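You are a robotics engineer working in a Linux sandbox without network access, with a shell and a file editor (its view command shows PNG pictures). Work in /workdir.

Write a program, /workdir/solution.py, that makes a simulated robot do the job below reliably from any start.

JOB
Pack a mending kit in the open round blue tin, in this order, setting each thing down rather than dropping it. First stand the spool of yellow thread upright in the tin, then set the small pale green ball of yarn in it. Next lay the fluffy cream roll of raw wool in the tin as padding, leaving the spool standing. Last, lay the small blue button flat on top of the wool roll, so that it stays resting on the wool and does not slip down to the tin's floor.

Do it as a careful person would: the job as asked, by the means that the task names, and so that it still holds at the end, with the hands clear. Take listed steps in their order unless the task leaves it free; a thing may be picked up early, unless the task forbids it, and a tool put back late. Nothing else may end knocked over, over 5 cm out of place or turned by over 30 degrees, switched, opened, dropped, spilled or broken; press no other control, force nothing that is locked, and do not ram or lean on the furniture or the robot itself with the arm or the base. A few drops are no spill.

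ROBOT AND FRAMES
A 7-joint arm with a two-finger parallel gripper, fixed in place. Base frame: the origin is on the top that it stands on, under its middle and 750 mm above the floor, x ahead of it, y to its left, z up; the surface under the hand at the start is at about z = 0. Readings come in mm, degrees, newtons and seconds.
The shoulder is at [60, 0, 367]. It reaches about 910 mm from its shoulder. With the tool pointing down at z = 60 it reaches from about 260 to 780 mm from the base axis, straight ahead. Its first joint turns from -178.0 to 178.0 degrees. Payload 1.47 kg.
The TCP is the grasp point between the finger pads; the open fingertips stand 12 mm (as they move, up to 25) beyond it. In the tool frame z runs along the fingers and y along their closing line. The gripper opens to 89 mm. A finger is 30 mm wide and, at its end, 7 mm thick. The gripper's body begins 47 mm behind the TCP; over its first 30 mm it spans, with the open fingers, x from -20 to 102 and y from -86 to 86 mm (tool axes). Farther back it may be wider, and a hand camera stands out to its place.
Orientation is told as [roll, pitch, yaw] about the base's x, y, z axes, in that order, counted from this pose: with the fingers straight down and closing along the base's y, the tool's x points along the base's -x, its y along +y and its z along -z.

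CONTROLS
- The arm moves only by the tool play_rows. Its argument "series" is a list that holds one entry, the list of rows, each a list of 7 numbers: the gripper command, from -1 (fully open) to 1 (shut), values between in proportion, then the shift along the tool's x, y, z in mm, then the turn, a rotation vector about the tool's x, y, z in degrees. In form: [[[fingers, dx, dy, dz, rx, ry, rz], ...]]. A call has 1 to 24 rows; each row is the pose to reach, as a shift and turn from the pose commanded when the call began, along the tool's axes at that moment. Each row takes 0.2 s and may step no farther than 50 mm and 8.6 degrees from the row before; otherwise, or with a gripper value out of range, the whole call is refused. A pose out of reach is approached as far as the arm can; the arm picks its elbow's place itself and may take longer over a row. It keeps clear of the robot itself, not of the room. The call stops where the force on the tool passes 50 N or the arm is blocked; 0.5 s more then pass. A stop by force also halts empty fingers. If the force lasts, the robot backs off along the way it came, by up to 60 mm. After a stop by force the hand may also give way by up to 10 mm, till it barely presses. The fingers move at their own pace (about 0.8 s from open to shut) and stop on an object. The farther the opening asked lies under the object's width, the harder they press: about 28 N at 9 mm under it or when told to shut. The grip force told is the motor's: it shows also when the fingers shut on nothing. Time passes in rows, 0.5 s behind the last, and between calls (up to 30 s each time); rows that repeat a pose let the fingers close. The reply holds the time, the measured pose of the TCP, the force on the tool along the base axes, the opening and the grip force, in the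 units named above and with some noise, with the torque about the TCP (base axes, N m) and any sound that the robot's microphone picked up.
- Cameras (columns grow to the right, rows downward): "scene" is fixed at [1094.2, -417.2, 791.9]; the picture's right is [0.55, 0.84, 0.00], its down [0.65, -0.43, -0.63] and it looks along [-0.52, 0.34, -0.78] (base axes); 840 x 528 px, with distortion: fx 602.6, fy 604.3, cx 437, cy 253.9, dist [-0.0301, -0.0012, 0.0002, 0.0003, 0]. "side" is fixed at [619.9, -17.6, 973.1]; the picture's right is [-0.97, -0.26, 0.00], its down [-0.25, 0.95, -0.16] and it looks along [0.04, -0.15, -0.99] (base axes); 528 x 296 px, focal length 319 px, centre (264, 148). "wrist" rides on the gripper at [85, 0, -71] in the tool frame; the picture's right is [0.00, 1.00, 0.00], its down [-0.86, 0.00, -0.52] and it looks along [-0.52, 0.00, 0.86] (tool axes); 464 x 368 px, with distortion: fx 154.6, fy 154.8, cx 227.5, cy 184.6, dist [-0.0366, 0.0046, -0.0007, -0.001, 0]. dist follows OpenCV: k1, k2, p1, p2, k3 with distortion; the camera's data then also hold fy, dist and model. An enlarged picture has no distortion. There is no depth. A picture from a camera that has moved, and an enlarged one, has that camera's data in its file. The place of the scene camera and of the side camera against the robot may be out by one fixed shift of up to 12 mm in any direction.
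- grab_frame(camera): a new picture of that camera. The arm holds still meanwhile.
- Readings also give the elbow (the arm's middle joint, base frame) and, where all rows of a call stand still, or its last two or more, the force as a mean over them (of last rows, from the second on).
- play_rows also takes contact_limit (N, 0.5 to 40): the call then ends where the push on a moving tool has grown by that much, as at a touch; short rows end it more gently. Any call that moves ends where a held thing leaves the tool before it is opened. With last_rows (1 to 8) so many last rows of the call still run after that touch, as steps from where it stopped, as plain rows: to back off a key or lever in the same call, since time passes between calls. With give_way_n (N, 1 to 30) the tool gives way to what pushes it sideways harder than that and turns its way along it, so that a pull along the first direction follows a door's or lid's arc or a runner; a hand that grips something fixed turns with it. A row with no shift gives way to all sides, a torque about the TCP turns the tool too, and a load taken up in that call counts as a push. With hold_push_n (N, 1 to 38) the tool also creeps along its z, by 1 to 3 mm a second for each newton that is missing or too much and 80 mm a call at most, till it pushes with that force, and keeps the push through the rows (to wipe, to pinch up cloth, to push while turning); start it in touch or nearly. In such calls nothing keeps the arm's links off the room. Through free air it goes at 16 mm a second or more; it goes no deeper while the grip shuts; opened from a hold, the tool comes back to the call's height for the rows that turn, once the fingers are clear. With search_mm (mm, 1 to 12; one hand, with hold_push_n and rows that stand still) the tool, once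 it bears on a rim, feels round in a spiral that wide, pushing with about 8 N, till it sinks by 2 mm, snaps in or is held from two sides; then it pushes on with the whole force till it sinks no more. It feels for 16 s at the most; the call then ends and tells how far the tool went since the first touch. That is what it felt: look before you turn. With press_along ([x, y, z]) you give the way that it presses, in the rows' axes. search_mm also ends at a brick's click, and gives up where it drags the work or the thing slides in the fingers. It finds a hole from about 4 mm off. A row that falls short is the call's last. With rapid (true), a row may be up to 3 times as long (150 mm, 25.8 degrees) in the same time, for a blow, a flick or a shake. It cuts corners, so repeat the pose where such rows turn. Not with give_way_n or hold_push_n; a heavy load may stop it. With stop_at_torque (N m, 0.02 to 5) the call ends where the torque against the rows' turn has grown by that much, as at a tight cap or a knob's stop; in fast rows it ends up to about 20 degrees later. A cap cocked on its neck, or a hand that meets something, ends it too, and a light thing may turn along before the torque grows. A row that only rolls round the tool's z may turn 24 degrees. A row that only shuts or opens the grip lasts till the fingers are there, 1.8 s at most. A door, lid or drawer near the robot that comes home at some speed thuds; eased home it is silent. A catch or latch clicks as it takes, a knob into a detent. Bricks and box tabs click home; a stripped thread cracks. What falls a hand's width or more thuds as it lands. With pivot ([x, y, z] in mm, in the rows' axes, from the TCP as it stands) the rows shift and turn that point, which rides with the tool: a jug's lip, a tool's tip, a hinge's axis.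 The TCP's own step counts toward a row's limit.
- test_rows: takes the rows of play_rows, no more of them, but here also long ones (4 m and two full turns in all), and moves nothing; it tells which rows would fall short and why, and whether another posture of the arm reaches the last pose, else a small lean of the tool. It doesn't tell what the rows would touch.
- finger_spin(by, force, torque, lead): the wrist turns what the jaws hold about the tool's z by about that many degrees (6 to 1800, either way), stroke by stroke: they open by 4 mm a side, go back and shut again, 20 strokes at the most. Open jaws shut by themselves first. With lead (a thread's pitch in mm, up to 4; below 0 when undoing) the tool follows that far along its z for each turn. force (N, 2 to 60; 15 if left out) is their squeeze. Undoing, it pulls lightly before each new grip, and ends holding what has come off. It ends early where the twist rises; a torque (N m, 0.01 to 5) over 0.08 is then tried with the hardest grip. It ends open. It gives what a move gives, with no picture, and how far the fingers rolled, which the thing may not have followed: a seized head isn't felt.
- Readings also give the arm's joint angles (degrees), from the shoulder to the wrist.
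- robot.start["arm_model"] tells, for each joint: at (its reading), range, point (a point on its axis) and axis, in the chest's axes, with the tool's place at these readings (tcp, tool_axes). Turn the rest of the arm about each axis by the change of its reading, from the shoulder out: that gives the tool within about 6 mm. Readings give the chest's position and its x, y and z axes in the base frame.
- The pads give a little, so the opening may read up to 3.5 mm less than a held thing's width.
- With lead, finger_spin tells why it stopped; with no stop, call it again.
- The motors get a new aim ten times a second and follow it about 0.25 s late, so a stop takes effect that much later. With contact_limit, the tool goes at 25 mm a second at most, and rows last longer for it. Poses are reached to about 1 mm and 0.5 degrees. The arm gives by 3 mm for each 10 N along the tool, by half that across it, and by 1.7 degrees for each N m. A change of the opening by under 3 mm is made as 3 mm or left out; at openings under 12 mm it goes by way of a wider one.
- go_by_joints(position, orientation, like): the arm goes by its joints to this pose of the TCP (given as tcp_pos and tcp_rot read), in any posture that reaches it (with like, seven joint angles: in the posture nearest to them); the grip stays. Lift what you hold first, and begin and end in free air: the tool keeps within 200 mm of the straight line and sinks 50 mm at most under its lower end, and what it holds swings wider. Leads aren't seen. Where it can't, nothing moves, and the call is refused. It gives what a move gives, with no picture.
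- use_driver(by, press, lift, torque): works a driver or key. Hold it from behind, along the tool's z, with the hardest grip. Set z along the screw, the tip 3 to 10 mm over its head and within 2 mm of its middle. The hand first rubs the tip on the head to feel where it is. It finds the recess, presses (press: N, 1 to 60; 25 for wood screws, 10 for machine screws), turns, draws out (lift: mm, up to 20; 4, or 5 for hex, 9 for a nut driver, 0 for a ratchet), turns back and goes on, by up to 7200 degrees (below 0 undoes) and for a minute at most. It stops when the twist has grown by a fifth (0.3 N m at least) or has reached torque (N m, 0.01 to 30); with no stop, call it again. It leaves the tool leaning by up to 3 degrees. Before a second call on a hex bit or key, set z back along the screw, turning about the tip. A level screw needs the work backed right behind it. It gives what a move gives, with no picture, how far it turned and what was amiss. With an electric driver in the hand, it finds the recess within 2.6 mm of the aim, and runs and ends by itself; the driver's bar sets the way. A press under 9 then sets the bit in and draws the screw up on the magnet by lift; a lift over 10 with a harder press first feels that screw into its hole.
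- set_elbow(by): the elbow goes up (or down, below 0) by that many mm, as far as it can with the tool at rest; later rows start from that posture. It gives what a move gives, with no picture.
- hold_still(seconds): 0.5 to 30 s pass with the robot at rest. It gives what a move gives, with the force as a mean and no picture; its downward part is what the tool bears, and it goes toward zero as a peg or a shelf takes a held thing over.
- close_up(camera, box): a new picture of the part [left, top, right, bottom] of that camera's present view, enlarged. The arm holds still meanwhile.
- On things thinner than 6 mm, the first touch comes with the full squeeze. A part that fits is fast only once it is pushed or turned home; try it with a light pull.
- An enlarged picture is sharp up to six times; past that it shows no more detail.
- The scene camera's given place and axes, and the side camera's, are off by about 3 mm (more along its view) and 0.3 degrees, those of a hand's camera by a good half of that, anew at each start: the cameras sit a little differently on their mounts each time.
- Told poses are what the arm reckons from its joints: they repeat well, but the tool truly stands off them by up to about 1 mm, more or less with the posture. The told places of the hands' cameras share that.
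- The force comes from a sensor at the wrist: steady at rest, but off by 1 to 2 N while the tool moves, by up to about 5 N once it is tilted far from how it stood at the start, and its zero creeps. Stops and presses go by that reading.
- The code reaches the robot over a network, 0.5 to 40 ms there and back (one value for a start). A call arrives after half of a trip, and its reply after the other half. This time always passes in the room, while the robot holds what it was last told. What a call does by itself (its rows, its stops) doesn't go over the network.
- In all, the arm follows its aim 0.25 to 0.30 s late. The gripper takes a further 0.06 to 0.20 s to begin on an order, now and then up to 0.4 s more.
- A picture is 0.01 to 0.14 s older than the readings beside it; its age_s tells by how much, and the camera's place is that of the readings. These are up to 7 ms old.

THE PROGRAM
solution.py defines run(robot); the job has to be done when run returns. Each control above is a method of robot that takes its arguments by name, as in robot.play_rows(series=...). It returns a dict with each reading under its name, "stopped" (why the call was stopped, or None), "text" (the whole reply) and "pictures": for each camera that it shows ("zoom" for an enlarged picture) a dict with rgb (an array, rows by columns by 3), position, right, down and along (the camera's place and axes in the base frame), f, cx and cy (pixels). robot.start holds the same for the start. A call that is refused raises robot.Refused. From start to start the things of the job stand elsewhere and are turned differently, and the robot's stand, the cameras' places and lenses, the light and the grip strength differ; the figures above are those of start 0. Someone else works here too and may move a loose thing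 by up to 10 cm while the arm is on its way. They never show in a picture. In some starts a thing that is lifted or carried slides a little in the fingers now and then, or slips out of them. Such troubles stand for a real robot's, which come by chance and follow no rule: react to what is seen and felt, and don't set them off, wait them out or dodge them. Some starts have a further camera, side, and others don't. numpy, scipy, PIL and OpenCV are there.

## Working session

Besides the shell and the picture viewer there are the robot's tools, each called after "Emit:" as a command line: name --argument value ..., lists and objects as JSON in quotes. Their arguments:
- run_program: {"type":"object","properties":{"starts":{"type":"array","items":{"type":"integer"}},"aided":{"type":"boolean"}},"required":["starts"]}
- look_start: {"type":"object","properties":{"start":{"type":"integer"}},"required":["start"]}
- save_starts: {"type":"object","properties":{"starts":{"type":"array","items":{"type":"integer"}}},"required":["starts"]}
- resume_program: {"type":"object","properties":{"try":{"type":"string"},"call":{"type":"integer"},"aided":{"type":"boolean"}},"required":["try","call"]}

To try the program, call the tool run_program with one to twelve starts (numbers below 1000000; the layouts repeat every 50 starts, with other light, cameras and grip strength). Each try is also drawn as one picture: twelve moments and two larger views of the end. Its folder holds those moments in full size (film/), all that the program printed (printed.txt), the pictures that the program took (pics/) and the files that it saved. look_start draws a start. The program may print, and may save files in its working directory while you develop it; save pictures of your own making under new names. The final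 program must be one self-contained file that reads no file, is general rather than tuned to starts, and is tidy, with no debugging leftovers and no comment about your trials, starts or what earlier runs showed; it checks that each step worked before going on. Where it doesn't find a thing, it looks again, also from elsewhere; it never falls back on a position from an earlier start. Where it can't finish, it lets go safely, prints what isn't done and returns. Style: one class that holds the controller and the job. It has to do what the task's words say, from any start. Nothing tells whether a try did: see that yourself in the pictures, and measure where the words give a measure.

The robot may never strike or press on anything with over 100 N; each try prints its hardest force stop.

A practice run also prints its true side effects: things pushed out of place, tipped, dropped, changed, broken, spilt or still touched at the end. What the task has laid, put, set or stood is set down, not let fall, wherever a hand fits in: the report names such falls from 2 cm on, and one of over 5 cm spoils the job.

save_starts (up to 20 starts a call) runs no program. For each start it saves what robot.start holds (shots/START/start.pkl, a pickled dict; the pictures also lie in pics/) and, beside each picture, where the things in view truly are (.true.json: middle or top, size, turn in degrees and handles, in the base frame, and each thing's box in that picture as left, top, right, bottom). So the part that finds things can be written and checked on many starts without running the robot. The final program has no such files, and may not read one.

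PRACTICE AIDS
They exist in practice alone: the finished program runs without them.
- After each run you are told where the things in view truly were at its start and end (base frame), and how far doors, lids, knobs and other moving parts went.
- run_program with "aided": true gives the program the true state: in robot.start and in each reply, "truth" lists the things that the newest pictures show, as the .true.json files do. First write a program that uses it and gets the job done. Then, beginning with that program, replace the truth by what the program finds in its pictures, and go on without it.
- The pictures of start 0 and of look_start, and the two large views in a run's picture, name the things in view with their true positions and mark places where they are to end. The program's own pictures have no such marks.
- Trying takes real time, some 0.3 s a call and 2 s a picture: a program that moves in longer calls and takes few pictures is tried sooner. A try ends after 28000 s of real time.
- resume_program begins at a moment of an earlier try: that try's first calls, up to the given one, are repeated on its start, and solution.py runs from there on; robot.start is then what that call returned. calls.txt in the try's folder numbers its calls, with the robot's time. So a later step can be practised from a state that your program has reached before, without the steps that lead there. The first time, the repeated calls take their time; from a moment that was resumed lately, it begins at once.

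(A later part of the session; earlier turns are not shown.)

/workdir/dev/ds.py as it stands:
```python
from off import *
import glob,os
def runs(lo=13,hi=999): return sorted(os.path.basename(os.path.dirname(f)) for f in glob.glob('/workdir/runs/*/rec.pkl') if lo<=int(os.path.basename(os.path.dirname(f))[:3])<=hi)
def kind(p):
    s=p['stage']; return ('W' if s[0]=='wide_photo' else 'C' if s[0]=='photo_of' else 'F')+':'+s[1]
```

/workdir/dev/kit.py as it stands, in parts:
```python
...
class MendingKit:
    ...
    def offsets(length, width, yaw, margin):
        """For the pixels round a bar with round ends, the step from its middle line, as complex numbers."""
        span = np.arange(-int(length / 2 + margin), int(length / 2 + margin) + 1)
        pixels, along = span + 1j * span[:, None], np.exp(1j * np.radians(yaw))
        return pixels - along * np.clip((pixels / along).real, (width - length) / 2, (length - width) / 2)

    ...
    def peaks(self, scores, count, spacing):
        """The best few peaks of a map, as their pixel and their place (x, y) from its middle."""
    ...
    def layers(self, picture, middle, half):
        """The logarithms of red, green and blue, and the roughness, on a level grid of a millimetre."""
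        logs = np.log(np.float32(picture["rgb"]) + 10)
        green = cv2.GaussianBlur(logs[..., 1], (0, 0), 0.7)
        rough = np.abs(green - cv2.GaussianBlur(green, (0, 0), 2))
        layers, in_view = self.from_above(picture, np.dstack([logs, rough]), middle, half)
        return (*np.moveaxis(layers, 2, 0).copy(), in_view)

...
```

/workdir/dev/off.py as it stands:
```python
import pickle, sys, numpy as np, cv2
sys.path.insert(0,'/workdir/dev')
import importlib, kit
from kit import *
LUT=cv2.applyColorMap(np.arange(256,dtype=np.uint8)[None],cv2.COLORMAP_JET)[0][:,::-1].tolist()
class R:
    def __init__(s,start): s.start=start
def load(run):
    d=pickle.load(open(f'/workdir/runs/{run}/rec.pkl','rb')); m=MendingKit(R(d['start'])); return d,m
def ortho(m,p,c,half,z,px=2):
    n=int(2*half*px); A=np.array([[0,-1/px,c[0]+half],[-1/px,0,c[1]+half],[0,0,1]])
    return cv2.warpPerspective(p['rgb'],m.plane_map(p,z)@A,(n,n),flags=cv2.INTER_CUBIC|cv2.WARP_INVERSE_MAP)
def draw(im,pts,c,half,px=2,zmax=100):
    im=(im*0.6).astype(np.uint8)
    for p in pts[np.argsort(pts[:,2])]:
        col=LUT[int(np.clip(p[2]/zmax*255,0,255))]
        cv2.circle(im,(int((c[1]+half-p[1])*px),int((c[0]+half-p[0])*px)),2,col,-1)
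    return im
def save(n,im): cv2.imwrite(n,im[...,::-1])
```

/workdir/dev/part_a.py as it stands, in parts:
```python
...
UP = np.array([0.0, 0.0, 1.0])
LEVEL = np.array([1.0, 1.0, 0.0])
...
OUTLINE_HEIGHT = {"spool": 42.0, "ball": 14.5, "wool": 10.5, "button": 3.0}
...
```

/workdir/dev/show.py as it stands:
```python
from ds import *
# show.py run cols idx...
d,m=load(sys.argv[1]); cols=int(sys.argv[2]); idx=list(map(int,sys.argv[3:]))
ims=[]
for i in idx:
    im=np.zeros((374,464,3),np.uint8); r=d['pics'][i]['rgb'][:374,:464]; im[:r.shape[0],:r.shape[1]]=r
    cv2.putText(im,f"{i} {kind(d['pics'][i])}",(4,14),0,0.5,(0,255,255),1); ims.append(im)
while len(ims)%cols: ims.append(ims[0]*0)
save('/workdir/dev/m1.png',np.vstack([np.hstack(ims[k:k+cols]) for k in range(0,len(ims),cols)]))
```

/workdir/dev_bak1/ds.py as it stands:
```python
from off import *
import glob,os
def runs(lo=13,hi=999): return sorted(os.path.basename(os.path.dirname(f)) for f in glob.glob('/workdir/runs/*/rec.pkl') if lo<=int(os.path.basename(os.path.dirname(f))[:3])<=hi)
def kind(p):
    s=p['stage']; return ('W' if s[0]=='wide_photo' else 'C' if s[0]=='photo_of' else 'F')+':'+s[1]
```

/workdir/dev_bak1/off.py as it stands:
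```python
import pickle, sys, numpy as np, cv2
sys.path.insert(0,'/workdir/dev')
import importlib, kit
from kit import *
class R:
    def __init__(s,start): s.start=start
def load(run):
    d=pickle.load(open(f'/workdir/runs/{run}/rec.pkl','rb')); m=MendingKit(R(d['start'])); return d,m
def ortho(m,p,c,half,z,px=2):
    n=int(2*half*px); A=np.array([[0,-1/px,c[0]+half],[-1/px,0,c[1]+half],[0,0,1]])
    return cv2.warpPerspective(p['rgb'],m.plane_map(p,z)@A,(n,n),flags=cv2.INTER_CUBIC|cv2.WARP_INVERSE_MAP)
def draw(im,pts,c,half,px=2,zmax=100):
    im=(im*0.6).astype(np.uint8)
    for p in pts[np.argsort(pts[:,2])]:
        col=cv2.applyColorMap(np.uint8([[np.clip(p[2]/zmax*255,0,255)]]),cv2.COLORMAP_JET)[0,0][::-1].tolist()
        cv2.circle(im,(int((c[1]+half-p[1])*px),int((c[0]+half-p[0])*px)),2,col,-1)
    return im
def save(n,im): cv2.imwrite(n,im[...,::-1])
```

```bash
cd /workdir && for s in 236 210 260; do echo "== $s"; grep -A16 "INSPECT.*wool'\]" runs/051_start$s/log.txt | cut -c1-170; done; echo; for d in $(ls -d runs/*_start{10,60,110,160,36,86,136,8,58,108,158} 2>/dev/null); do [ -f $d/log.txt ] && { echo "== $d"; grep "way button\|PICK button\|STOP" $d/log.txt | cut -c1-150; }; done
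```

```text
== 236
288.2 INSPECT ['spool', 'ball', 'wool']
288.2   spot button pic 0 400 [411.  287.5   0. ] 0 sure n 1 err [-2.  -0.5] cpu 0.8
302.6   spot button pic 42 130 [411.9 288.2   0. ] 0 sure n 1 err [-1.1  0.2] cpu 0.1
302.6   spot button pic 43 15 [412.1 287.9   0. ] 0 sure n 1 err [-0.9 -0.1] cpu 0.0
311.9 way button yaw-out 112 lean 24 gap 34 cost 1.7 total 6.2 least 3.9 spare 212 [410.1 289.   28.9] lift 40 back 0 cpu 12.2 [4705, 114]
337.7   spot button pic 51 10 [410.7 289.2   0. ] 0 sure n 1 err [-2.3  1.2] cpu 0.0
340.4 STOP [411.0, 289.2, 44.0] [-0.1, 0.4, 0.4] stopped in row 11: the force on the tool changed by as much 
340.4 PICK button False gap 34.0 ([413.0, 288.0, 2.0], -167.0, 0)
348.6   spot button pic 52 130 [411.7 288.3   0. ] 0 sure n 1 err [-1.3  0.3] cpu 0.1
348.6   spot button pic 53 15 [411.9 288.1   0. ] 0 sure n 1 err [-1.1  0.1] cpu 0.0
357.9 way button yaw-out -105 lean 6 gap 30 cost 2.0 total 3.5 least 6.0 spare 187 [409.5 293.3  26.4] lift 40 back 0 cpu 10.1 [4538, 114]
389.9 touch 0.5
393.8 PICK button True gap 21.6 ([412.0, 288.0, 13.0], -167.0, 0)
393.8 way button yaw-out 7 lean 6 gap 32 cost 0.6 total 0.6 least 16.6 spare 101 [443.2 453.4  51.4] lift 40 back 0 cpu 0.2 [3992, 114]
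402.6   tin pic 61 110 [420.4 432.1   0. ] err [0.4 2.1]
413.0 touch 0.2
416.6 PUT button True [446.3 458.1  25. ] ([448.0, 458.0, 27.0], -46.0, 0)
== 210
304.7 INSPECT ['spool', 'ball', 'wool']
304.7   spot button pic 0 400 [457.3 300.    0. ] 0 sure n 1 err [0.3 2. ] cpu 1.0
308.7   spot button pic 44 130 [457.7 298.6   0. ] 0 sure n 1 err [0.7 0.6] cpu 0.1
308.7   spot button pic 45 15 [458.  298.2   0. ] 0 sure n 1 err [1.  0.2] cpu 0.0
318.6 way button yaw-out 55 lean 6 gap 27 cost 4.4 total 9.7 least 3.4 spare 222 [457.7 303.9  26.4] lift 40 back 0 cpu 21.5 [5870, 58]
353.0   spot button pic 53 10 NONE true [457. 298.   0.] cpu 0.0
353.0 PICK button False gap 27.3 ([457.0, 298.0, 2.0], 140.0, 0)
358.6   spot button pic 54 130 [457.5 298.7   0. ] 0 sure n 1 err [0.5 0.7] cpu 0.1
358.6   spot button pic 55 15 [457.8 298.2   0. ] 0 sure n 1 err [0.8 0.2] cpu 0.0
368.3 way button yaw-out 55 lean 6 gap 27 cost 4.4 total 9.5 least 3.5 spare 222 [457.5 303.9  26.4] lift 40 back 0 cpu 16.2 [5814, 54]
402.4 touch 0.2
406.1 PICK button True gap 21.7 ([457.0, 298.0, 12.0], 141.0, 0)
406.1 way button yaw-out 5 lean 6 gap 32 cost 0.3 total 0.3 least 16.6 spare 115 [500.7 447.5  51.4] lift 40 back 0 cpu 0.1 [5268, 54]
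412.3   tin pic 63 110 [471.9 432.    0. ] err [1.9 2. ]
422.7 touch 0.4
426.0 PUT button True [497.  443.1  25. ] ([498.0, 443.0, 27.0], 98.0, 0)
432.0   tin pic 64 130 [471.7 431.5   0. ] err [1.7 1.5]
== 260
328.9 INSPECT ['spool', 'ball', 'wool']
328.9   spot button pic 0 400 [456.7 298.3   0. ] 0 sure n 1 err [-0.3  0.3] cpu 0.6
332.3   spot button pic 54 130 [458.1 298.    0. ] 0 sure n 1 err [ 1.1 -0. ] cpu 0.1
332.3   spot button pic 55 15 [458.3 297.7   0. ] 0 sure n 1 err [ 1.3 -0.3] cpu 0.0
341.9 way button yaw-out 55 lean 6 gap 27 cost 4.4 total 8.9 least 3.8 spare 222 [458.  303.5  26.4] lift 40 back 0 cpu 14.0 [5280, 65]
368.6   spot button pic 63 10 NONE true [457. 298.   0.] cpu 0.0
368.6 PICK button False gap 27.2 ([457.0, 298.0, 2.0], 140.0, 0)
374.1   spot button pic 64 130 [458.1 298.2   0. ] 0 sure n 1 err [1.1 0.2] cpu 0.2
374.1   spot button pic 65 15 [458.4 297.7   0. ] 0 sure n 1 err [ 1.4 -0.3] cpu 0.0
383.4 way button yaw-out 32 lean 6 gap 30 cost 1.6 total 5.8 least 3.9 spare 217 [460.5 303.1  26.4] lift 40 back 0 cpu 14.2 [5052, 56]
415.2 touch 0.8
419.2 PICK button True gap 21.8 ([457.0, 298.0, 12.0], 146.0, 0)
419.2 way button yaw-out 3 lean 6 gap 32 cost 0.1 total 0.1 least 17.1 spare 108 [500.5 458.   51.4] lift 40 back 0 cpu 0.2 [4506, 56]
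425.5   tin pic 73 110 [471.6 431.2   0. ] err [1.6 1.2]
435.8 touch 0.6
439.2 PUT button True [496.7 453.6  25. ] ([496.0, 454.0, 27.0], 127.0, 0)
445.3   tin pic 74 130 [473.3 431.5   0. ] err [3.3 1.5]

== runs/010_start36
60.1 STOP [387.6, 463.3, 50.1] [-0.2, -0.1, 1.1] stopped in row 20: the force on the tool changed by as much as was ask
122.6 STOP [458.4, 398.0, 36.3] [0.1, 0.0, 1.4] stopped in row 22: the force on the tool changed by as much as was ask
175.7 STOP [444.6, 458.1, 34.4] [-0.2, 0.0, 0.3] stopped in row 20: the force on the tool changed by as much as was ask
190.6 way button yaw-out 88 lean 18 gap 30 cost 2.4 total 11.7 least 2.1 spare 196 [411.2 290.4  28.9] lift 40 back 35 cpu 7.7 [4068, 530]
214.1 STOP [411.0, 290.2, 28.4] [0.0, 0.3, 0.6] stopped in row 10: the force on the tool changed by as much as was ask
217.0 PICK button False gap 0.0 ([413.0, 292.0, 2.0], -174.0, 0)
230.8 way button yaw-out 56 lean 18 gap 30 cost 2.3 total 10.7 least 2.1 spare 159 [407.7 293.   28.9] lift 40 back 0 cpu 7.4 [4182, 526]
252.6 STOP [407.7, 292.5, 28.4] [0.4, 0.5, -0.1] stopped in row 10: the force on the tool changed by as much as was ask
256.2 STOP [407.3, 292.5, 36.8] [0.4, 0.0, -0.2] stopped in row 3: the held thing left the tool; the commanded pose is 
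256.2 PICK button False gap 0.0 ([413.0, 291.0, 2.0], -172.0, 0)
268.8 way button yaw-out 104 lean 32 gap 30 cost 4.0 total 8.9 least 4.1 spare 202 [414.4 289.9  29.6] lift 40 back 35 cpu 9.4 [3937, 527]
294.6 STOP [414.2, 290.2, 29.2] [0.2, 0.4, 0.9] stopped in row 9: the force on the tool changed by as much as was aske
298.4 PICK button True gap 21.1 ([412.0, 292.0, 13.0], -165.0, 0)
298.4 way button yaw-out 0 lean 32 gap 31 cost 0.0 total 0.1 least 20.0 spare 218 [446.2 460.   54.6] lift 12 back 0 cpu 0.1 [3181, 527]
304.3 STOP [435.6, 344.7, 179.2] [0.2, 0.4, -0.1] stopped in row 8: the held thing left the tool; the commanded pose is 
315.3 way button yaw-out 8 lean 18 gap 34 cost 0.7 total 1.8 least 7.1 spare 122 [405.  294.2  53.9] lift 12 back 35 cpu 4.1 [3944, 537]
332.7 PICK button False gap 34.0 ([403.0, 292.0, 11.0], -94.0, 90)
342.4 way button yaw-out 0 lean 18 gap 34 cost 0.7 total 1.9 least 7.6 spare 121 [405.3 293.9  53.9] lift 12 back 35 cpu 4.9 [4505, 529]
360.3 PICK button False gap 34.0 ([403.0, 292.0, 11.0], -94.0, 90)
369.5 way button yaw-out 0 lean 18 gap 34 cost 0.7 total 1.9 least 7.6 spare 121 [405.3 293.9  53.9] lift 12 back 35 cpu 4.4 [4153, 534]
386.7 PICK button False gap 34.0 ([403.0, 292.0, 11.0], -94.0, 90)
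395.9 way button yaw-out 0 lean 18 gap 34 cost 0.7 total 1.9 least 7.6 spare 121 [405.3 293.9  53.9] lift 12 back 35 cpu 4.8 [4203, 528]
413.4 PICK button False gap 34.0 ([403.0, 292.0, 11.0], -94.0, 90)
== runs/013_start8
184.8 way button yaw-out 8 lean 6 gap 34 cost 0.1 total 0.1 least 8.6 spare 156 [421.2 254.9  26.4] lift 40 back 0 cpu 2.5 [3540, 529]
202.4 PICK button True gap 21.9 ([417.0, 251.0, 13.0], 54.0, 1)
202.4 way button yaw-out 14 lean 6 gap 32 cost 0.1 total 0.1 least 20.0 spare 141 [439.1 466.5  51.4] lift 40 back 0 cpu 0.1 [2784, 529]
== runs/014_start36
== runs/015_start10
181.7 way button yaw-out 63 lean 12 gap 30 cost 1.9 total 10.9 least 2.1 spare 216 [455.8 304.2  27.5] lift 40 back 35 cpu 11.4 [5398, 1]
210.9 PICK button True gap 21.8 ([457.0, 299.0, 13.0], 141.0, 1)
210.9 way button yaw-out 0 lean 12 gap 32 cost 0.3 total 0.3 least 20.0 spare 140 [492.  453.   52.5] lift 40 back 0 cpu 0.1 [4642, 1]
== runs/015_start36
194.4 way button yaw-out 87 lean 12 gap 30 cost 2.1 total 6.7 least 3.7 spare 192 [409.2 293.   27.5] lift 40 back 0 cpu 9.1 [4649, 6]
221.0 PICK button True gap 22.1 ([413.0, 288.0, 14.0], -167.0, 0)
221.0 way button yaw-out 1 lean 12 gap 32 cost 0.4 total 0.4 least 13.6 spare 149 [463.8 465.7  52.5] lift 40 back 0 cpu 0.2 [3893, 6]
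== runs/028_start58
343.9 way button yaw-out -32 lean 6 gap 34 cost 0.3 total 0.3 least 9.0 spare 190 [413.  251.6  26.4] lift 40 back 0 cpu 2.6 [3810, 59]
368.6 PICK button True gap 21.2 
368.6 way button yaw-out 4 lean 6 gap 32 cost 0.2 total 0.5 least 7.6 spare 106 [448.1 441.6  51.4] lift 40 back 0 cpu 0.2 [3264, 59]
== runs/028_start60
319.4 way button yaw-out 55 lean 12 gap 27 cost 4.7 total 8.5 least 4.2 spare 214 [459.2 305.6  27.5] lift 40 back 0 cpu 16.1 [4581, 54]
348.5 PICK button False gap 27.3 
363.9 way button yaw-out 55 lean 12 gap 30 cost 1.9 total 7.2 least 3.4 spare 214 [459.5 305.7  27.5] lift 40 back 0 cpu 15.8 [5126, 55]
401.7 PICK button True gap 21.6 
401.7 way button yaw-out 3 lean 12 gap 32 cost 0.3 total 0.3 least 13.0 spare 131 [500.4 457.7  52.5] lift 40 back 0 cpu 0.2 [4580, 55]
== runs/030_start86
== runs/031_start86
363.6 way button yaw-out 104 lean 24 gap 30 cost 3.0 total 5.7 least 5.0 spare 218 [415.9 291.3  28.9] lift 40 back 0 cpu 10.5 [4602, 60]
399.1 PICK button True gap 21.2 ([414.0, 293.0, 14.0], -166.0, 1)
399.1 way button yaw-out 11 lean 24 gap 32 cost 0.5 total 0.5 least 20.0 spare 204 [448.7 451.8  53.9] lift 40 back 0 cpu 0.1 [4056, 60]
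== runs/032_start108
308.2 way button yaw-out 8 lean 0 gap 34 cost 0.0 total 0.0 least 9.4 spare 174 [418.2 251.4  25. ] lift 40 back 0 cpu 1.3 [3938, 54]
331.0 PICK button True gap 22.1 
331.0 way button yaw-out -1 lean 0 gap 32 cost 0.0 total 0.0 least 16.7 spare 115 [450.2 461.6  50. ] lift 40 back 0 cpu 0.1 [3392, 54]
== runs/032_start110
289.2 way button yaw-out 32 lean 6 gap 30 cost 1.6 total 3.9 least 5.2 spare 218 [461.1 303.1  26.4] lift 40 back 0 cpu 9.3 [5041, 57]
310.9 PICK button False gap 30.0 
325.4 way button yaw-out 63 lean 6 gap 27 cost 4.5 total 10.2 least 3.1 spare 223 [457.8 303.4  26.4] lift 40 back 0 cpu 11.7 [5384, 54]
359.5 PICK button True gap 21.9 
359.5 way button yaw-out 2 lean 6 gap 32 cost 0.3 total 0.3 least 17.9 spare 116 [500.9 446.   51.4] lift 40 back 0 cpu 0.2 [4838, 54]
== runs/034_start136
290.3 way button yaw-out 112 lean 24 gap 34 cost 1.7 total 7.3 least 3.2 spare 210 [411.8 289.6  28.9] lift 40 back 0 cpu 11.8 [4736, 54]
320.5 STOP [411.7, 289.3, 42.5] [-0.1, -0.2, -0.3] stopped in row 11: the force on the tool changed by as much 
320.5 PICK button False gap 34.0 
340.0 way button yaw-out -73 lean 18 gap 34 cost 1.8 total 12.3 least 1.1 spare 219 [409.8 291.2  28.4] lift 40 back 0 cpu 12.8 [5086, 55]
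369.5 STOP [410.3, 290.5, 42.9] [0.5, -1.3, -1.3] stopped in row 11: the force on the tool changed by as much 
369.5 PICK button False gap 34.0 
387.2 way button yaw-out 87 lean 12 gap 30 cost 2.1 total 8.6 least 2.7 spare 193 [409.8 293.7  27.5] lift 40 back 0 cpu 12.0 [4832, 57]
422.5 PICK button True gap 22.1 
422.5 way button yaw-out 10 lean 12 gap 32 cost 0.4 total 0.4 least 15.6 spare 161 [450.6 460.3  52.5] lift 40 back 0 cpu 0.2 [4286, 57]
== runs/035_start158
311.1 way button yaw-out 0 lean 0 gap 34 cost 0.0 total 0.0 least 15.1 spare 174 [418.5 251.   25. ] lift 40 back 0 cpu 1.0 [3882, 54]
333.1 PICK button True gap 21.6 
333.1 way button yaw-out 2 lean 0 gap 32 cost 0.0 total 0.0 least 14.2 spare 128 [449.9 444.3  50. ] lift 40 back 0 cpu 0.2 [3336, 54]
== runs/035_start160
284.2 way button yaw-out 55 lean 6 gap 30 cost 1.7 total 8.1 least 2.8 spare 223 [456.8 305.6  26.4] lift 40 back 0 cpu 11.6 [5021, 56]
309.1 PICK button False gap 30.0 
324.2 way button yaw-out -129 lean 6 gap 30 cost 2.1 total 4.7 least 5.0 spare 222 [457.4 305.4  26.4] lift 40 back 0 cpu 11.2 [4909, 54]
360.5 PICK button True gap 21.7 
360.5 way button yaw-out -3 lean 6 gap 32 cost 0.6 total 0.7 least 8.6 spare 76 [479.6 454.   51.4] lift 40 back 0 cpu 0.2 [4363, 54]
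366.7 STOP [468.1, 375.8, 176.2] [-0.2, -0.5, -0.2] stopped in row 11: the held thing left the tool; the command
== runs/036_start160
265.2 way button yaw-out -129 lean 6 gap 27 cost 4.9 total 9.0 least 4.0 spare 222 [457.6 305.6  26.4] lift 40 back 0 cpu 11.2 [4938, 58]
301.7 PICK button True gap 21.3 ([458.0, 297.0, 14.0], 141.0, 0)
301.7 way button yaw-out -2 lean 6 gap 32 cost 0.6 total 0.8 least 13.5 spare 76 [479.3 455.   51.4] lift 40 back 0 cpu 0.2 [4392, 58]
== runs/038_start160
== runs/039_start160
460.6 way button yaw-out -136 lean 24 gap 34 cost 1.9 total 36.6 least -2.8 spare 105 [461.5 348.8  32.9] lift 40 back 0 cpu 14.1 [6148, 61]
489.5 STOP [461.4, 349.8, 107.7] [0.0, -0.4, 0.8] stopped in row 7: the force on the tool changed by as much a
489.5 PICK button False gap 33.6 ([462.0, 349.0, 6.0], 54.0, 180)
508.5 way button yaw-out 40 lean 28 gap 34 cost 3.7 total 37.0 least -2.5 spare 84 [462.5 350.9  33.1] lift 40 back 0 cpu 14.8 [5265, 56]
535.0 STOP [462.2, 351.1, 107.4] [-0.7, -0.1, 0.1] stopped in row 7: the force on the tool changed by as much a
535.0 PICK button False gap 33.6 ([462.0, 349.0, 6.0], 54.0, 180)
550.6 way button yaw-out -137 lean 48 gap 34 cost 5.4 total 39.9 least -2.7 spare 9 [462.7 360.1  31.8] lift 40 back 0 cpu 13.1 [5447, 56]
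579.5 STOP [462.7, 360.8, 98.4] [-1.1, -1.3, -0.2] stopped in row 9: the force on the tool changed by as much a
579.5 PICK button False gap 33.6 ([462.0, 348.0, 6.0], 54.0, 180)
598.6 way button yaw-out -136 lean 24 gap 34 cost 5.9 total 40.3 least -2.7 spare 105 [461.6 349.2  32.9] lift 40 back 0 cpu 11.7 [5343, 54]
625.1 STOP [461.4, 350.5, 107.5] [-0.3, -0.6, 0.4] stopped in row 7: the force on the tool changed by as much a
625.1 PICK button False gap 33.6 ([462.0, 348.0, 6.0], 54.0, 180)
643.7 way button yaw-out 49 lean 48 gap 34 cost 5.0 total 42.1 least -3.2 spare 199 [461.7 343.   31.8] lift 40 back 0 cpu 12.0 [5608, 59]
678.2 STOP [461.7, 343.4, 102.9] [0.4, 1.2, 0.3] stopped in row 8: the force on the tool changed by as much a
678.2 PICK button False gap 33.6 ([462.0, 348.0, 6.0], 54.0, 180)
693.4 way button yaw-out 24 lean 51 gap 34 cost 5.5 total 42.5 least -3.2 spare 165 [457.2 341.9  31.4] lift 40 back 0 cpu 12.0 [5239, 56]
725.1 STOP [457.0, 343.6, 106.1] [0.8, 2.2, 1.1] stopped in row 7: the force on the tool changed by as much a
725.1 PICK button False gap 33.6 ([462.0, 347.0, 6.0], 54.0, 180)
739.0 way button yaw-out 57 lean 48 gap 34 cost 9.0 total 42.1 least -2.5 spare 216 [462.1 341.6  31.8] lift 40 back 0 cpu 13.3 [4732, 56]
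764.2 STOP [462.8, 342.8, 105.4] [1.1, 2.0, 0.7] stopped in row 8: the force on the tool changed by as much a
764.2 PICK button False gap 33.6 ([461.0, 347.0, 6.0], 54.0, 180)
```

```bash
cd /workdir && grep "spot wool" runs/051_start297/log.txt | grep -v "15 NONE\|130 NONE" | cut -c1-120; for s in 197 247 347 397 447; do echo $s; grep "spot wool" runs/051_start$s/log.txt | grep " 400 \| 15 \[" | cut -c1-120; done
```

```text
199.8   spot wool pic 0 400 [ 32.5 205.1   0. ] 1  n 3 err [-363.5   37.1] cpu 5.8
257.7   spot wool pic 43 400 [ 32.5 208.8   0. ] 0  n 3 err [-363.5   40.8] cpu 6.9
276.9   spot wool pic 44 130 [ 98.6 425.    4. ] 93  n 1 err [-297.4  257. ] cpu 1.2
280.4   spot wool pic 46 130 [230.7 426.1   4. ] 42  n 1 err [-165.3  258.1] cpu 1.3
287.3   spot wool pic 49 130 [ 99.9 425.8   4. ] 94  n 1 err [-296.1  257.8] cpu 1.0
293.0   spot wool pic 51 400 [360.2 842.5   0. ] 87  n 2 err [-35.8 674.5] cpu 5.2
325.6   spot wool pic 56 130 [238.3 416.2   4. ] 10  n 1 err [-157.7  248.2] cpu 1.0
328.6   spot wool pic 58 130 [274.1 458.4   0. ] 101  n 1 err [-121.9  290.4] cpu 0.9
339.3   spot wool pic 62 400 [544.9 484.8   0. ] 170  n 3 err [148.9 316.8] cpu 5.7
356.4   spot wool pic 66 130 [530.3 356.3   0. ] 91  n 2 err [134.3 188.3] cpu 1.1
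356.4   spot wool pic 67 15 [531.5 351.5   0. ] 91  n 1 err [135.5 183.5] cpu 0.4
362.2   spot wool pic 69 400 [267.5 838.4   0. ] 77  n 3 err [-128.5  670.4] cpu 5.8
371.2   spot wool pic 70 130 [343.6 869.8   0. ] 111  n 2 err [-52.4 701.8] cpu 1.2
375.3   spot wool pic 73 130 [306.2 907.6   0. ] 108  n 1 err [-89.8 739.6] cpu 1.1
375.3   spot wool pic 74 15 [310.2 906.9   0. ] 108  n 1 err [-85.8 738.9] cpu 0.5
382.1   spot wool pic 76 130 [332.1 850.4   0. ] 101  n 2 err [-63.9 682.4] cpu 1.3
382.1   spot wool pic 78 15 [156.  850.7   0. ] 109  n 1 err [-240.   682.7] cpu 0.5
387.4   spot wool pic 79 130 [-165.1  683.2    0. ] 167  n 3 err [-561.1  515.2] cpu 1.0
387.4   spot wool pic 80 15 [-163.3  683.2    0. ] 167  n 1 err [-559.3  515.2] cpu 0.4
391.8   spot wool pic 83 130 [-162.8  684.1    0. ] 168  n 3 err [-558.8  516.1] cpu 1.3
391.8   spot wool pic 84 15 [-161.3  683.     0. ] 166  n 1 err [-557.3  515. ] cpu 0.5
391.8   spot wool pic 85 15 [-239.   700.2    0. ] 170  n 1 err [-635.   532.2] cpu 0.5
396.6   spot wool pic 87 130 [-240.5  699.2    0. ] 167  n 3 err [-636.5  531.2] cpu 1.1
396.6   spot wool pic 88 15 [-242.3  700.2    0. ] 169  n 1 err [-638.3  532.2] cpu 0.5
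396.6   spot wool pic 89 15 [-165.9  681.     0. ] 167  n 1 err [-561.9  513. ] cpu 0.5
401.4   spot wool pic 91 130 [-166.5  684.6    0. ] 166  n 3 err [-562.5  516.6] cpu 1.3
401.4   spot wool pic 92 15 [-163.8  684.4    0. ] 167  n 1 err [-559.8  516.4] cpu 0.5
406.9   spot wool pic 95 130 [ 33.2 827.6   0. ] 1  n 2 err [-362.8  659.6] cpu 1.0
410.8   spot wool pic 98 130 [120.5 766.2   0. ] 67  n 2 err [-275.5  598.2] cpu 1.0
417.8   spot wool pic 102 130 [123.2 770.1   0. ] 62  n 3 err [-272.8  602.1] cpu 1.0
425.0   spot wool pic 106 400 [519.6 362.4   0. ] 87  n 3 err [123.6 194.4] cpu 6.9
435.2   spot wool pic 107 130 [528.2 369.6   0. ] 83  n 3 err [132.2 201.6] cpu 1.2
435.2   spot wool pic 108 15 [529.4 356.1   0. ] 88  n 2 err [133.4 188.1] cpu 0.4
435.2   spot wool pic 109 15 [528.5 330.8   0. ] 86  n 1 err [132.5 162.8] cpu 0.4
435.2   spot wool pic 110 15 [531.3 504.4   0. ] 84  n 1 err [135.3 336.4] cpu 0.6
446.5   spot wool pic 111 130 [530.8 308.6   0. ] 98  n 2 err [134.8 140.6] cpu 1.1
446.5   spot wool pic 112 15 [533.4 313.7   0. ] 91 sure n 1 err [137.4 145.7] cpu 0.5
450.2   spot wool pic 113 130 [525.6 338.5   0. ] 92  n 3 err [129.6 170.5] cpu 1.2
450.2   spot wool pic 114 15 [526.6 344.4   0. ] 87  n 1 err [130.6 176.4] cpu 0.5
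450.2   spot wool pic 115 15 [527.5 381.    0. ] 89  n 1 err [131.5 213. ] cpu 0.6
454.9   spot wool pic 117 130 [528.3 319.4   0. ] 92  n 2 err [132.3 151.4] cpu 1.0
454.9   spot wool pic 118 15 [528.5 322.3   0. ] 89  n 1 err [132.5 154.3] cpu 0.5
454.9   spot wool pic 119 15 [529.3 344.6   0. ] 90  n 2 err [133.3 176.6] cpu 0.4
461.8   spot wool pic 121 130 [529.7 341.9   0. ] 93  n 3 err [133.7 173.9] cpu 1.2
461.8   spot wool pic 122 15 [530.9 344.8   0. ] 87  n 1 err [134.9 176.8] cpu 0.5
461.8   spot wool pic 123 15 [533.1 385.    0. ] 88  n 1 err [137.1 217. ] cpu 0.6
461.8   spot wool pic 124 15 [534.  409.9   0. ] 90  n 1 err [138.  241.9] cpu 0.5
466.2   spot wool pic 125 130 [528.6 369.4   0. ] 83  n 3 err [132.6 201.4] cpu 1.1
466.2   spot wool pic 126 15 [529.7 355.9   0. ] 88  n 2 err [133.7 187.9] cpu 0.5
466.2   spot wool pic 127 15 [528.7 331.3   0. ] 87  n 1 err [132.7 163.3] cpu 0.5
466.2   spot wool pic 128 15 [531.9 504.4   0. ] 83  n 1 err [135.9 336.4] cpu 0.4
470.6   spot wool pic 129 130 [530.7 308.8   0. ] 98  n 2 err [134.7 140.8] cpu 1.2
470.6   spot wool pic 130 15 [533.3 312.5   0. ] 91 sure n 1 err [137.3 144.5] cpu 0.6
501.8   spot wool pic 138 130 [525.9 341.5   0. ] 91  n 3 err [129.9 173.5] cpu 1.2
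501.8   spot wool pic 139 15 [526.7 343.3   0. ] 87  n 1 err [130.7 175.3] cpu 0.6
501.8   spot wool pic 140 15 [527.2 381.3   0. ] 90  n 1 err [131.2 213.3] cpu 0.5
506.6   spot wool pic 142 130 [528.  358.2   0. ] 86  n 2 err [132.  190.2] cpu 1.2
506.6   spot wool pic 143 15 [529.  344.7   0. ] 90  n 2 err [133.  176.7] cpu 0.4
506.6   spot wool pic 144 15 [528.2 323.7   0. ] 89  n 1 err [132.2 155.7] cpu 0.5
513.7   spot wool pic 146 130 [528.3 342.2   0. ] 92  n 3 err [132.3 174.2] cpu 1.1
513.7   spot wool pic 147 15 [529.2 345.7   0. ] 87  n 1 err [133.2 177.7] cpu 0.5
513.7   spot wool pic 148 15 [530.2 374.3   0. ] 87  n 2 err [134.2 206.3] cpu 0.4
513.7   spot wool pic 149 15 [530.2 405.6   0. ] 89  n 1 err [134.2 237.6] cpu 0.4
513.7   spot wool pic 0 400 [ 32.5 205.1   0. ] 1  n 3 err [-363.5   37.1] cpu 5.0
567.5   spot wool pic 162 400 [101.1 425.7   4. ] 99 sure n 3 err [-294.9  257.7] cpu 5.2
574.5   spot wool pic 163 130 [ 99.1 425.4   4. ] 93 sure n 1 err [-296.9  257.4] cpu 1.0
577.6   spot wool pic 165 130 [228.2 428.5   4. ] 49 sure n 1 err [-167.8  260.5] cpu 1.1
584.5   spot wool pic 168 130 [ 99.7 426.4   4. ] 93 sure n 1 err [-296.3  258.4] cpu 1.2
590.5   spot wool pic 170 400 [240.4 414.5   4. ] 11 sure n 3 err [-155.6  246.5] cpu 5.8
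599.5   spot wool pic 171 130 [237.9 421.3   4. ] 21 sure n 1 err [-158.1  253.3] cpu 1.5
603.2   spot wool pic 173 130 [239.5 403.8   4. ] 161 sure n 2 err [-156.5  235.8] cpu 1.1
628.3   spot wool pic 182 400 [545.5 484.    0. ] 171  n 3 err [149.5 316. ] cpu 5.1
645.1   spot wool pic 186 130 [531.2 355.5   0. ] 93  n 2 err [135.2 187.5] cpu 1.5
645.1   spot wool pic 187 15 [532.2 352.9   0. ] 91  n 1 err [136.2 184.9] cpu 0.5
662.9   spot wool pic 193 130 [396.9 175.4   0. ] 69  n 1 err [0.9 7.4] cpu 1.0
662.9   spot wool pic 194 15 [396.3 173.5   0. ] 68 sure n 1 err [0.3 5.5] cpu 0.4
686.0   spot wool pic 202 10 [397.5 170.7   0. ] 67 sure n 1 err [1.5 2.7] cpu 0.4
734.4   spot wool pic 205 14 [173.  461.4   4. ] 74 sure n 1 err [-1.   3.4] cpu 0.5
801.4   spot wool pic 218 14 [173.1 461.9   4. ] 74 sure n 1 err [-0.9  3.9] cpu 0.6
197
192.1   spot wool pic 0 400 [ 32.2 201.8   0. ] 0  n 3 err [-363.8   33.8] cpu 5.5
243.3   spot wool pic 41 15 [ 36.4 589.4   0. ] 69  n 1 err [-359.6  421.4] cpu 0.6
252.2   spot wool pic 44 400 [ 36.8 202.9   0. ] 2  n 3 err [-359.2   34.9] cpu 7.2
269.1   spot wool pic 46 400 [242.7 411.2   4. ] 8  n 3 err [-153.3  243.2] cpu 7.2
296.6   spot wool pic 58 400 [397.1 168.3   0. ] 63  n 3 err [1.1 0.3] cpu 5.4
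315.3   spot wool pic 60 15 [396.8 170.8   0. ] 68 sure n 1 err [0.8 2.8] cpu 0.4
247
184.9   spot wool pic 0 400 [ 39.2 207.5   0. ] 0  n 2 err [-356.8   39.5] cpu 7.7
227.2   spot wool pic 38 400 [ 36.4 205.8   0. ] 0  n 2 err [-359.6   37.8] cpu 7.8
260.3   spot wool pic 45 400 [211.5 393.3   4. ] 59  n 1 err [-184.5  225.3] cpu 6.9
286.3   spot wool pic 51 400 [242.5 428.7   4. ] 33  n 2 err [-153.5  260.7] cpu 6.2
295.5   spot wool pic 52 400 [124.4 771.3   0. ] 64  n 2 err [-271.6  603.3] cpu 5.5
333.8   spot wool pic 66 400 [524.7 549.3   0. ] 86  n 3 err [128.7 381.3] cpu 4.4
354.9   spot wool pic 72 15 [397.3 170.7   0. ] 68 sure n 1 err [1.3 2.7] cpu 0.5
347
184.8   spot wool pic 0 400 [ 34.4 201.4   0. ] 0  n 3 err [-361.6   33.4] cpu 5.2
219.2   spot wool pic 37 400 [ 34.9 205.1   0. ] 1  n 3 err [-361.1   37.1] cpu 7.0
229.4   spot wool pic 39 15 [ 36.8 592.6   0. ] 69  n 1 err [-359.2  424.6] cpu 0.6
245.5   spot wool pic 42 15 [ 35.2 591.2   0. ] 68  n 1 err [-360.8  423.2] cpu 0.5
258.3   spot wool pic 47 15 [ 35.3 591.6   0. ] 69  n 1 err [-360.7  423.6] cpu 0.5
265.9   spot wool pic 49 400 [240.3 415.6   4. ] 22  n 3 err [-155.7  247.6] cpu 9.0
316.3   spot wool pic 62 400 [236.8 423.    4. ] 40  n 3 err [-159.2  255. ] cpu 5.1
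346.1   spot wool pic 73 15 [530.3 351.4   0. ] 89  n 1 err [134.3 183.4] cpu 0.4
351.5   spot wool pic 75 400 [-168.3  689.2    0. ] 167  n 3 err [-564.3  521.2] cpu 5.2
359.5   spot wool pic 77 15 [-164.   681.5    0. ] 164  n 1 err [-560.   513.5] cpu 0.6
363.9   spot wool pic 80 15 [-239.4  699.2    0. ] 169  n 1 err [-635.4  531.2] cpu 0.4
367.9   spot wool pic 83 15 [-243.6  700.6    0. ] 166  n 1 err [-639.6  532.6] cpu 0.5
367.9   spot wool pic 84 15 [-166.2  680.2    0. ] 166  n 1 err [-562.2  512.2] cpu 0.5
391.1   spot wool pic 96 15 [ 36.1 829.3   0. ] 1  n 1 err [-359.9  661.3] cpu 0.5
395.2   spot wool pic 101 15 [164.2 693.8   0. ] 29  n 1 err [-231.8  525.8] cpu 0.6
402.7   spot wool pic 105 15 [159.8 694.6   0. ] 28  n 1 err [-236.2  526.6] cpu 0.6
409.3   spot wool pic 106 400 [397.4 174.1   0. ] 69 sure n 3 err [1.4 6.1] cpu 5.6
416.6   spot wool pic 108 15 [397.5 171.8   0. ] 68 sure n 1 err [1.5 3.8] cpu 0.5
397
262.0   spot wool pic 0 400 [ 38.6 206.8   0. ] 2  n 3 err [-357.4   38.8] cpu 5.7
304.0   spot wool pic 57 15 [ 35.7 593.4   0. ] 69  n 1 err [-360.3  425.4] cpu 0.6
308.2   spot wool pic 59 15 [ 43.4 585.    0. ] 33  n 1 err [-352.6  417. ] cpu 0.5
311.9   spot wool pic 61 15 [ 34.7 594.6   0. ] 69  n 1 err [-361.3  426.6] cpu 0.5
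316.7   spot wool pic 62 400 [ 34.3 209.8   0. ] 1  n 3 err [-361.7   41.8] cpu 6.7
332.9   spot wool pic 66 15 [ 33.3 592.1   0. ] 68  n 1 err [-362.7  424.1] cpu 0.4
341.3   spot wool pic 70 400 [109.6 434.    4. ] 78  n 3 err [-286.4  266. ] cpu 5.6
367.7   spot wool pic 78 400 [571.8 563.8   0. ] -3  n 3 err [175.8 395.8] cpu 4.8
429.2   spot wool pic 99 400 [-165.5  690.     0. ] 169  n 3 err [-561.5  522. ] cpu 5.2
441.1   spot wool pic 105 15 [-164.   682.3    0. ] 165  n 1 err [-560.   514.3] cpu 0.4
470.8   spot wool pic 125 15 [ 34.7 829.8   0. ] 1  n 1 err [-361.3  661.8] cpu 0.6
474.8   spot wool pic 130 15 [161.2 694.6   0. ] 30  n 1 err [-234.8  526.6] cpu 0.5
489.0   spot wool pic 134 400 [396.6 175.5   0. ] 69 sure n 3 err [0.6 7.5] cpu 5.4
496.2   spot wool pic 136 15 [396.1 173.5   0. ] 67 sure n 1 err [0.1 5.5] cpu 0.6
447
242.5   spot wool pic 0 400 [-116.9  397.4    0. ] 79  n 3 err [-512.9  229.4] cpu 11.0
274.9   spot wool pic 51 15 [215.6 293.8   0. ] 174  n 1 err [-180.4  125.8] cpu 0.5
278.2   spot wool pic 53 15 [217.3 293.4   0. ] 173  n 1 err [-178.7  125.4] cpu 0.5
299.1   spot wool pic 61 400 [ 35.3 208.9   0. ] 0  n 3 err [-360.7   40.9] cpu 5.4
308.3   spot wool pic 62 400 [239.3 412.    4. ] 1  n 3 err [-156.7  244. ] cpu 5.6
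329.9   spot wool pic 70 15 [217.1 293.6   0. ] 173  n 1 err [-178.9  125.6] cpu 0.4
359.5   spot wool pic 80 15 [ 43.6 584.3   0. ] 32  n 1 err [-352.4  416.3] cpu 0.5
367.6   spot wool pic 82 400 [560.7 567.3   0. ] 3  n 3 err [164.7 399.3] cpu 5.3
415.3   spot wool pic 98 400 [-166.4  688.3    0. ] 167  n 3 err [-562.4  520.3] cpu 5.1
460.3   spot wool pic 125 15 [-161.2  681.6    0. ] 165  n 1 err [-557.2  513.6] cpu 0.5
464.4   spot wool pic 127 15 [-242.4  700.6    0. ] 168  n 1 err [-638.4  532.6] cpu 0.5
464.4   spot wool pic 128 15 [-165.5  681.2    0. ] 166  n 1 err [-561.5  513.2] cpu 0.5
476.2   spot wool pic 132 400 [397.8 174.8   0. ] 69 sure n 3 err [1.8 6.8] cpu 6.4
484.5   spot wool pic 134 15 [397.3 172.7   0. ] 68 sure n 1 err [1.3 4.7] cpu 0.5
```

```bash
cd /workdir/dev && OMP_NUM_THREADS=1 timeout 200 python3 show.py 051_start297 3 0 62 106 111 112 194
```

```text
(no output)
```

View /workdir/dev/m1.png

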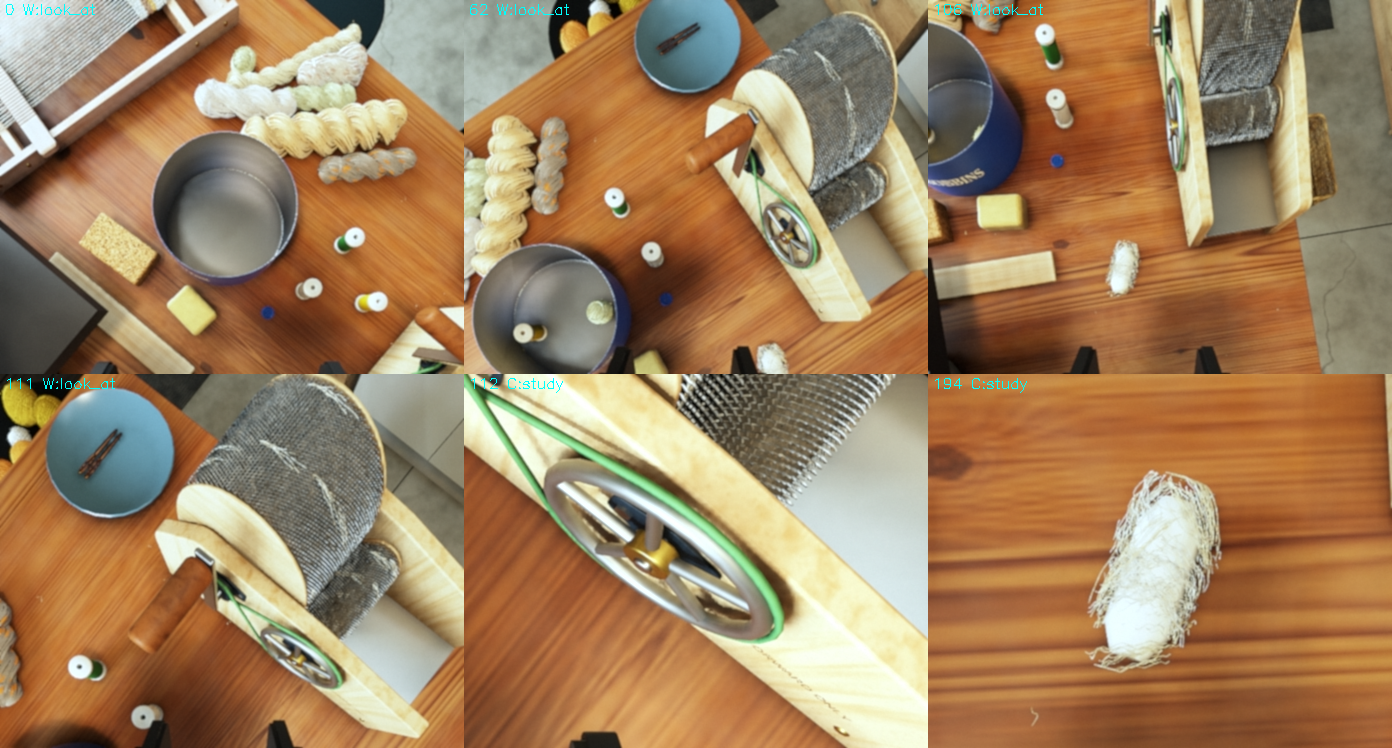

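```bash
cd /workdir/dev && cat > w2.py <<'E'
from ds import *
from multiprocessing import Pool
def sc(m,name,picture,near,reach):
    middle = near + OUTLINE_HEIGHT[name] * UP
    *layers, in_view = m.layers(picture, middle, reach + 55)
    fits = np.array(getattr(m, "match_" + name)(*layers))
    scores = fits.max(axis=0) * in_view * (np.abs(m.offsets(0, 0, 0, reach + 55)) <= reach)
    return [((near+place)[:2],scores[px]) for px,place in m.peaks(scores,4,25)]
def one(run):
    d,m=load(run); out=[]
    for p in d['pics']:
        if p['item']!='wool' or p['held'] or 'wool' not in p['truth']: continue
        t=np.array(p['truth']['wool']['centre'])*LEVEL
        if np.hypot(*(t-p['truth']['tin']['centre'])[:2])<100: continue
        if kind(p)=='W:look_at' and p['stage'][2]=='leads':
            c=p['position']*LEVEL-150*p['down']*LEVEL
            out.append((run,p['idx'],'W',[(np.round(a).astype(int).tolist(),round(float(s),2),'T' if np.hypot(*(a-t[:2]))<20 else '') for a,s in sc(m,'wool',p,c,400) if s>0.4]))
    return out
if __name__=='__main__':
    R=[r for r in runs(50) if r.endswith('7')]
    with Pool(4) as P:
        for o in P.imap(one,R):
            for l in o: print(*l)
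E
nproc; OMP_NUM_THREADS=1 timeout 550 python3 w2.py
```

```text
2
050_start147 43 W [([34, 205], 0.5, ''), ([229, 412], 0.48, ''), ([207, 388], 0.48, ''), ([-83, 561], 0.47, '')]
050_start147 62 W [([308, 676], 0.48, ''), ([203, 384], 0.46, ''), ([230, 399], 0.46, ''), ([-82, 559], 0.45, '')]
050_start147 70 W [([226, 420], 0.5, ''), ([396, 170], 0.49, 'T'), ([212, 389], 0.49, ''), ([547, 489], 0.48, '')]
050_start47 47 W [([215, 290], 0.5, ''), ([306, 676], 0.49, ''), ([34, 206], 0.46, ''), ([-72, 586], 0.44, '')]
050_start47 48 W [([220, 391], 0.45, ''), ([239, 417], 0.45, ''), ([97, 416], 0.44, ''), ([308, 673], 0.44, '')]
050_start47 74 W [([543, 485], 0.47, ''), ([306, 677], 0.47, ''), ([395, 171], 0.47, 'T'), ([236, 427], 0.46, '')]
050_start97 48 W [([33, 209], 0.49, ''), ([303, 677], 0.49, ''), ([216, 292], 0.48, ''), ([-122, 399], 0.48, '')]
050_start97 49 W [([-77, 560], 0.48, ''), ([238, 416], 0.47, ''), ([-84, 531], 0.46, ''), ([298, 346], 0.45, '')]
050_start97 70 W [([543, 486], 0.47, ''), ([559, 568], 0.46, ''), ([233, 423], 0.46, ''), ([395, 173], 0.45, 'T')]
050_start97 81 W [([232, 427], 0.47, ''), ([-172, 687], 0.47, ''), ([-211, 697], 0.44, ''), ([298, 686], 0.43, '')]
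050_start97 110 W [([396, 176], 0.58, 'T'), ([518, 362], 0.52, ''), ([524, 560], 0.51, ''), ([508, -20], 0.51, '')]
051_start197 44 W [([37, 203], 0.53, ''), ([-83, 555], 0.49, ''), ([-74, 587], 0.48, ''), ([64, 204], 0.47, '')]
051_start197 46 W [([243, 411], 0.47, ''), ([-79, 558], 0.47, ''), ([-72, 584], 0.45, ''), ([308, 678], 0.45, '')]
051_start197 58 W [([397, 168], 0.51, 'T'), ([236, 423], 0.5, ''), ([578, 572], 0.49, ''), ([547, 489], 0.48, '')]
051_start247 38 W [([36, 206], 0.47, ''), ([241, 431], 0.44, ''), ([115, 368], 0.43, ''), ([65, 206], 0.43, '')]
051_start247 45 W [([211, 393], 0.46, ''), ([357, 840], 0.43, ''), ([89, 673], 0.4, ''), ([237, 406], 0.4, '')]
051_start247 51 W [([242, 430], 0.45, ''), ([549, 476], 0.43, ''), ([576, 567], 0.43, ''), ([581, 477], 0.42, '')]
051_start247 52 W [([125, 771], 0.49, ''), ([-226, 699], 0.44, ''), ([136, 351], 0.44, ''), ([-166, 684], 0.43, '')]
051_start247 66 W [([525, 550], 0.5, ''), ([397, 171], 0.5, 'T'), ([522, 373], 0.49, ''), ([525, 449], 0.47, '')]
051_start297 43 W [([32, 209], 0.51, ''), ([-80, 561], 0.49, ''), ([101, 428], 0.48, ''), ([-72, 585], 0.48, '')]
051_start297 51 W [([360, 842], 0.45, ''), ([241, 419], 0.44, ''), ([-76, 559], 0.43, ''), ([302, 686], 0.42, '')]
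051_start297 62 W [([545, 485], 0.48, ''), ([105, 429], 0.48, ''), ([238, 425], 0.46, ''), ([308, 678], 0.46, '')]
051_start297 69 W [([267, 839], 0.47, ''), ([-169, 686], 0.47, ''), ([123, 773], 0.47, ''), ([-195, 692], 0.46, '')]
051_start297 106 W [([520, 362], 0.54, ''), ([524, 536], 0.51, ''), ([505, -15], 0.5, ''), ([398, 178], 0.48, 'T')]
051_start297 162 W [([32, 209], 0.52, ''), ([-121, 397], 0.48, ''), ([100, 427], 0.48, ''), ([-85, 546], 0.47, '')]
051_start297 170 W [([241, 414], 0.45, ''), ([-74, 567], 0.45, ''), ([360, 843], 0.44, ''), ([303, 687], 0.44, '')]
051_start297 182 W [([546, 484], 0.48, ''), ([574, 566], 0.46, ''), ([367, 196], 0.46, ''), ([238, 425], 0.43, '')]
051_start347 37 W [([35, 205], 0.51, ''), ([-72, 587], 0.48, ''), ([-86, 542], 0.46, ''), ([-121, 398], 0.45, '')]
051_start347 49 W [([240, 415], 0.47, ''), ([360, 844], 0.44, ''), ([-79, 564], 0.44, ''), ([-74, 699], 0.42, '')]
051_start347 62 W [([236, 424], 0.49, ''), ([560, 569], 0.47, ''), ([548, 480], 0.45, ''), ([625, 353], 0.42, '')]
051_start347 75 W [([-168, 689], 0.49, ''), ([271, 841], 0.46, ''), ([-81, 698], 0.45, ''), ([125, 775], 0.45, '')]
051_start347 106 W [([397, 174], 0.61, 'T'), ([524, 555], 0.51, ''), ([521, 360], 0.51, ''), ([523, 432], 0.46, '')]
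051_start397 62 W [([34, 210], 0.53, ''), ([-120, 400], 0.51, ''), ([-71, 589], 0.49, ''), ([-83, 547], 0.49, '')]
051_start397 70 W [([108, 434], 0.51, ''), ([-78, 557], 0.46, ''), ([-71, 583], 0.46, ''), ([309, 675], 0.45, '')]
051_start397 78 W [([572, 564], 0.49, ''), ([542, 484], 0.46, ''), ([236, 420], 0.46, ''), ([218, 389], 0.45, '')]
051_start397 99 W [([-165, 690], 0.5, ''), ([-78, 698], 0.48, ''), ([123, 773], 0.47, ''), ([234, 428], 0.46, '')]
051_start397 134 W [([397, 175], 0.6, 'T'), ([525, 548], 0.54, ''), ([520, 361], 0.53, ''), ([521, 387], 0.48, '')]
051_start447 61 W [([35, 209], 0.52, ''), ([-120, 397], 0.51, ''), ([216, 292], 0.49, ''), ([-80, 558], 0.48, '')]
051_start447 62 W [([239, 411], 0.51, ''), ([299, 347], 0.46, ''), ([-76, 563], 0.46, ''), ([357, 843], 0.45, '')]
051_start447 82 W [([561, 567], 0.49, ''), ([545, 486], 0.46, ''), ([265, 630], 0.45, ''), ([306, 676], 0.45, '')]
051_start447 98 W [([-166, 688], 0.47, ''), ([-216, 701], 0.46, ''), ([125, 775], 0.46, ''), ([-79, 698], 0.45, '')]
051_start447 132 W [([398, 175], 0.59, 'T'), ([521, 359], 0.53, ''), ([527, 537], 0.52, ''), ([524, 431], 0.47, '')]
```

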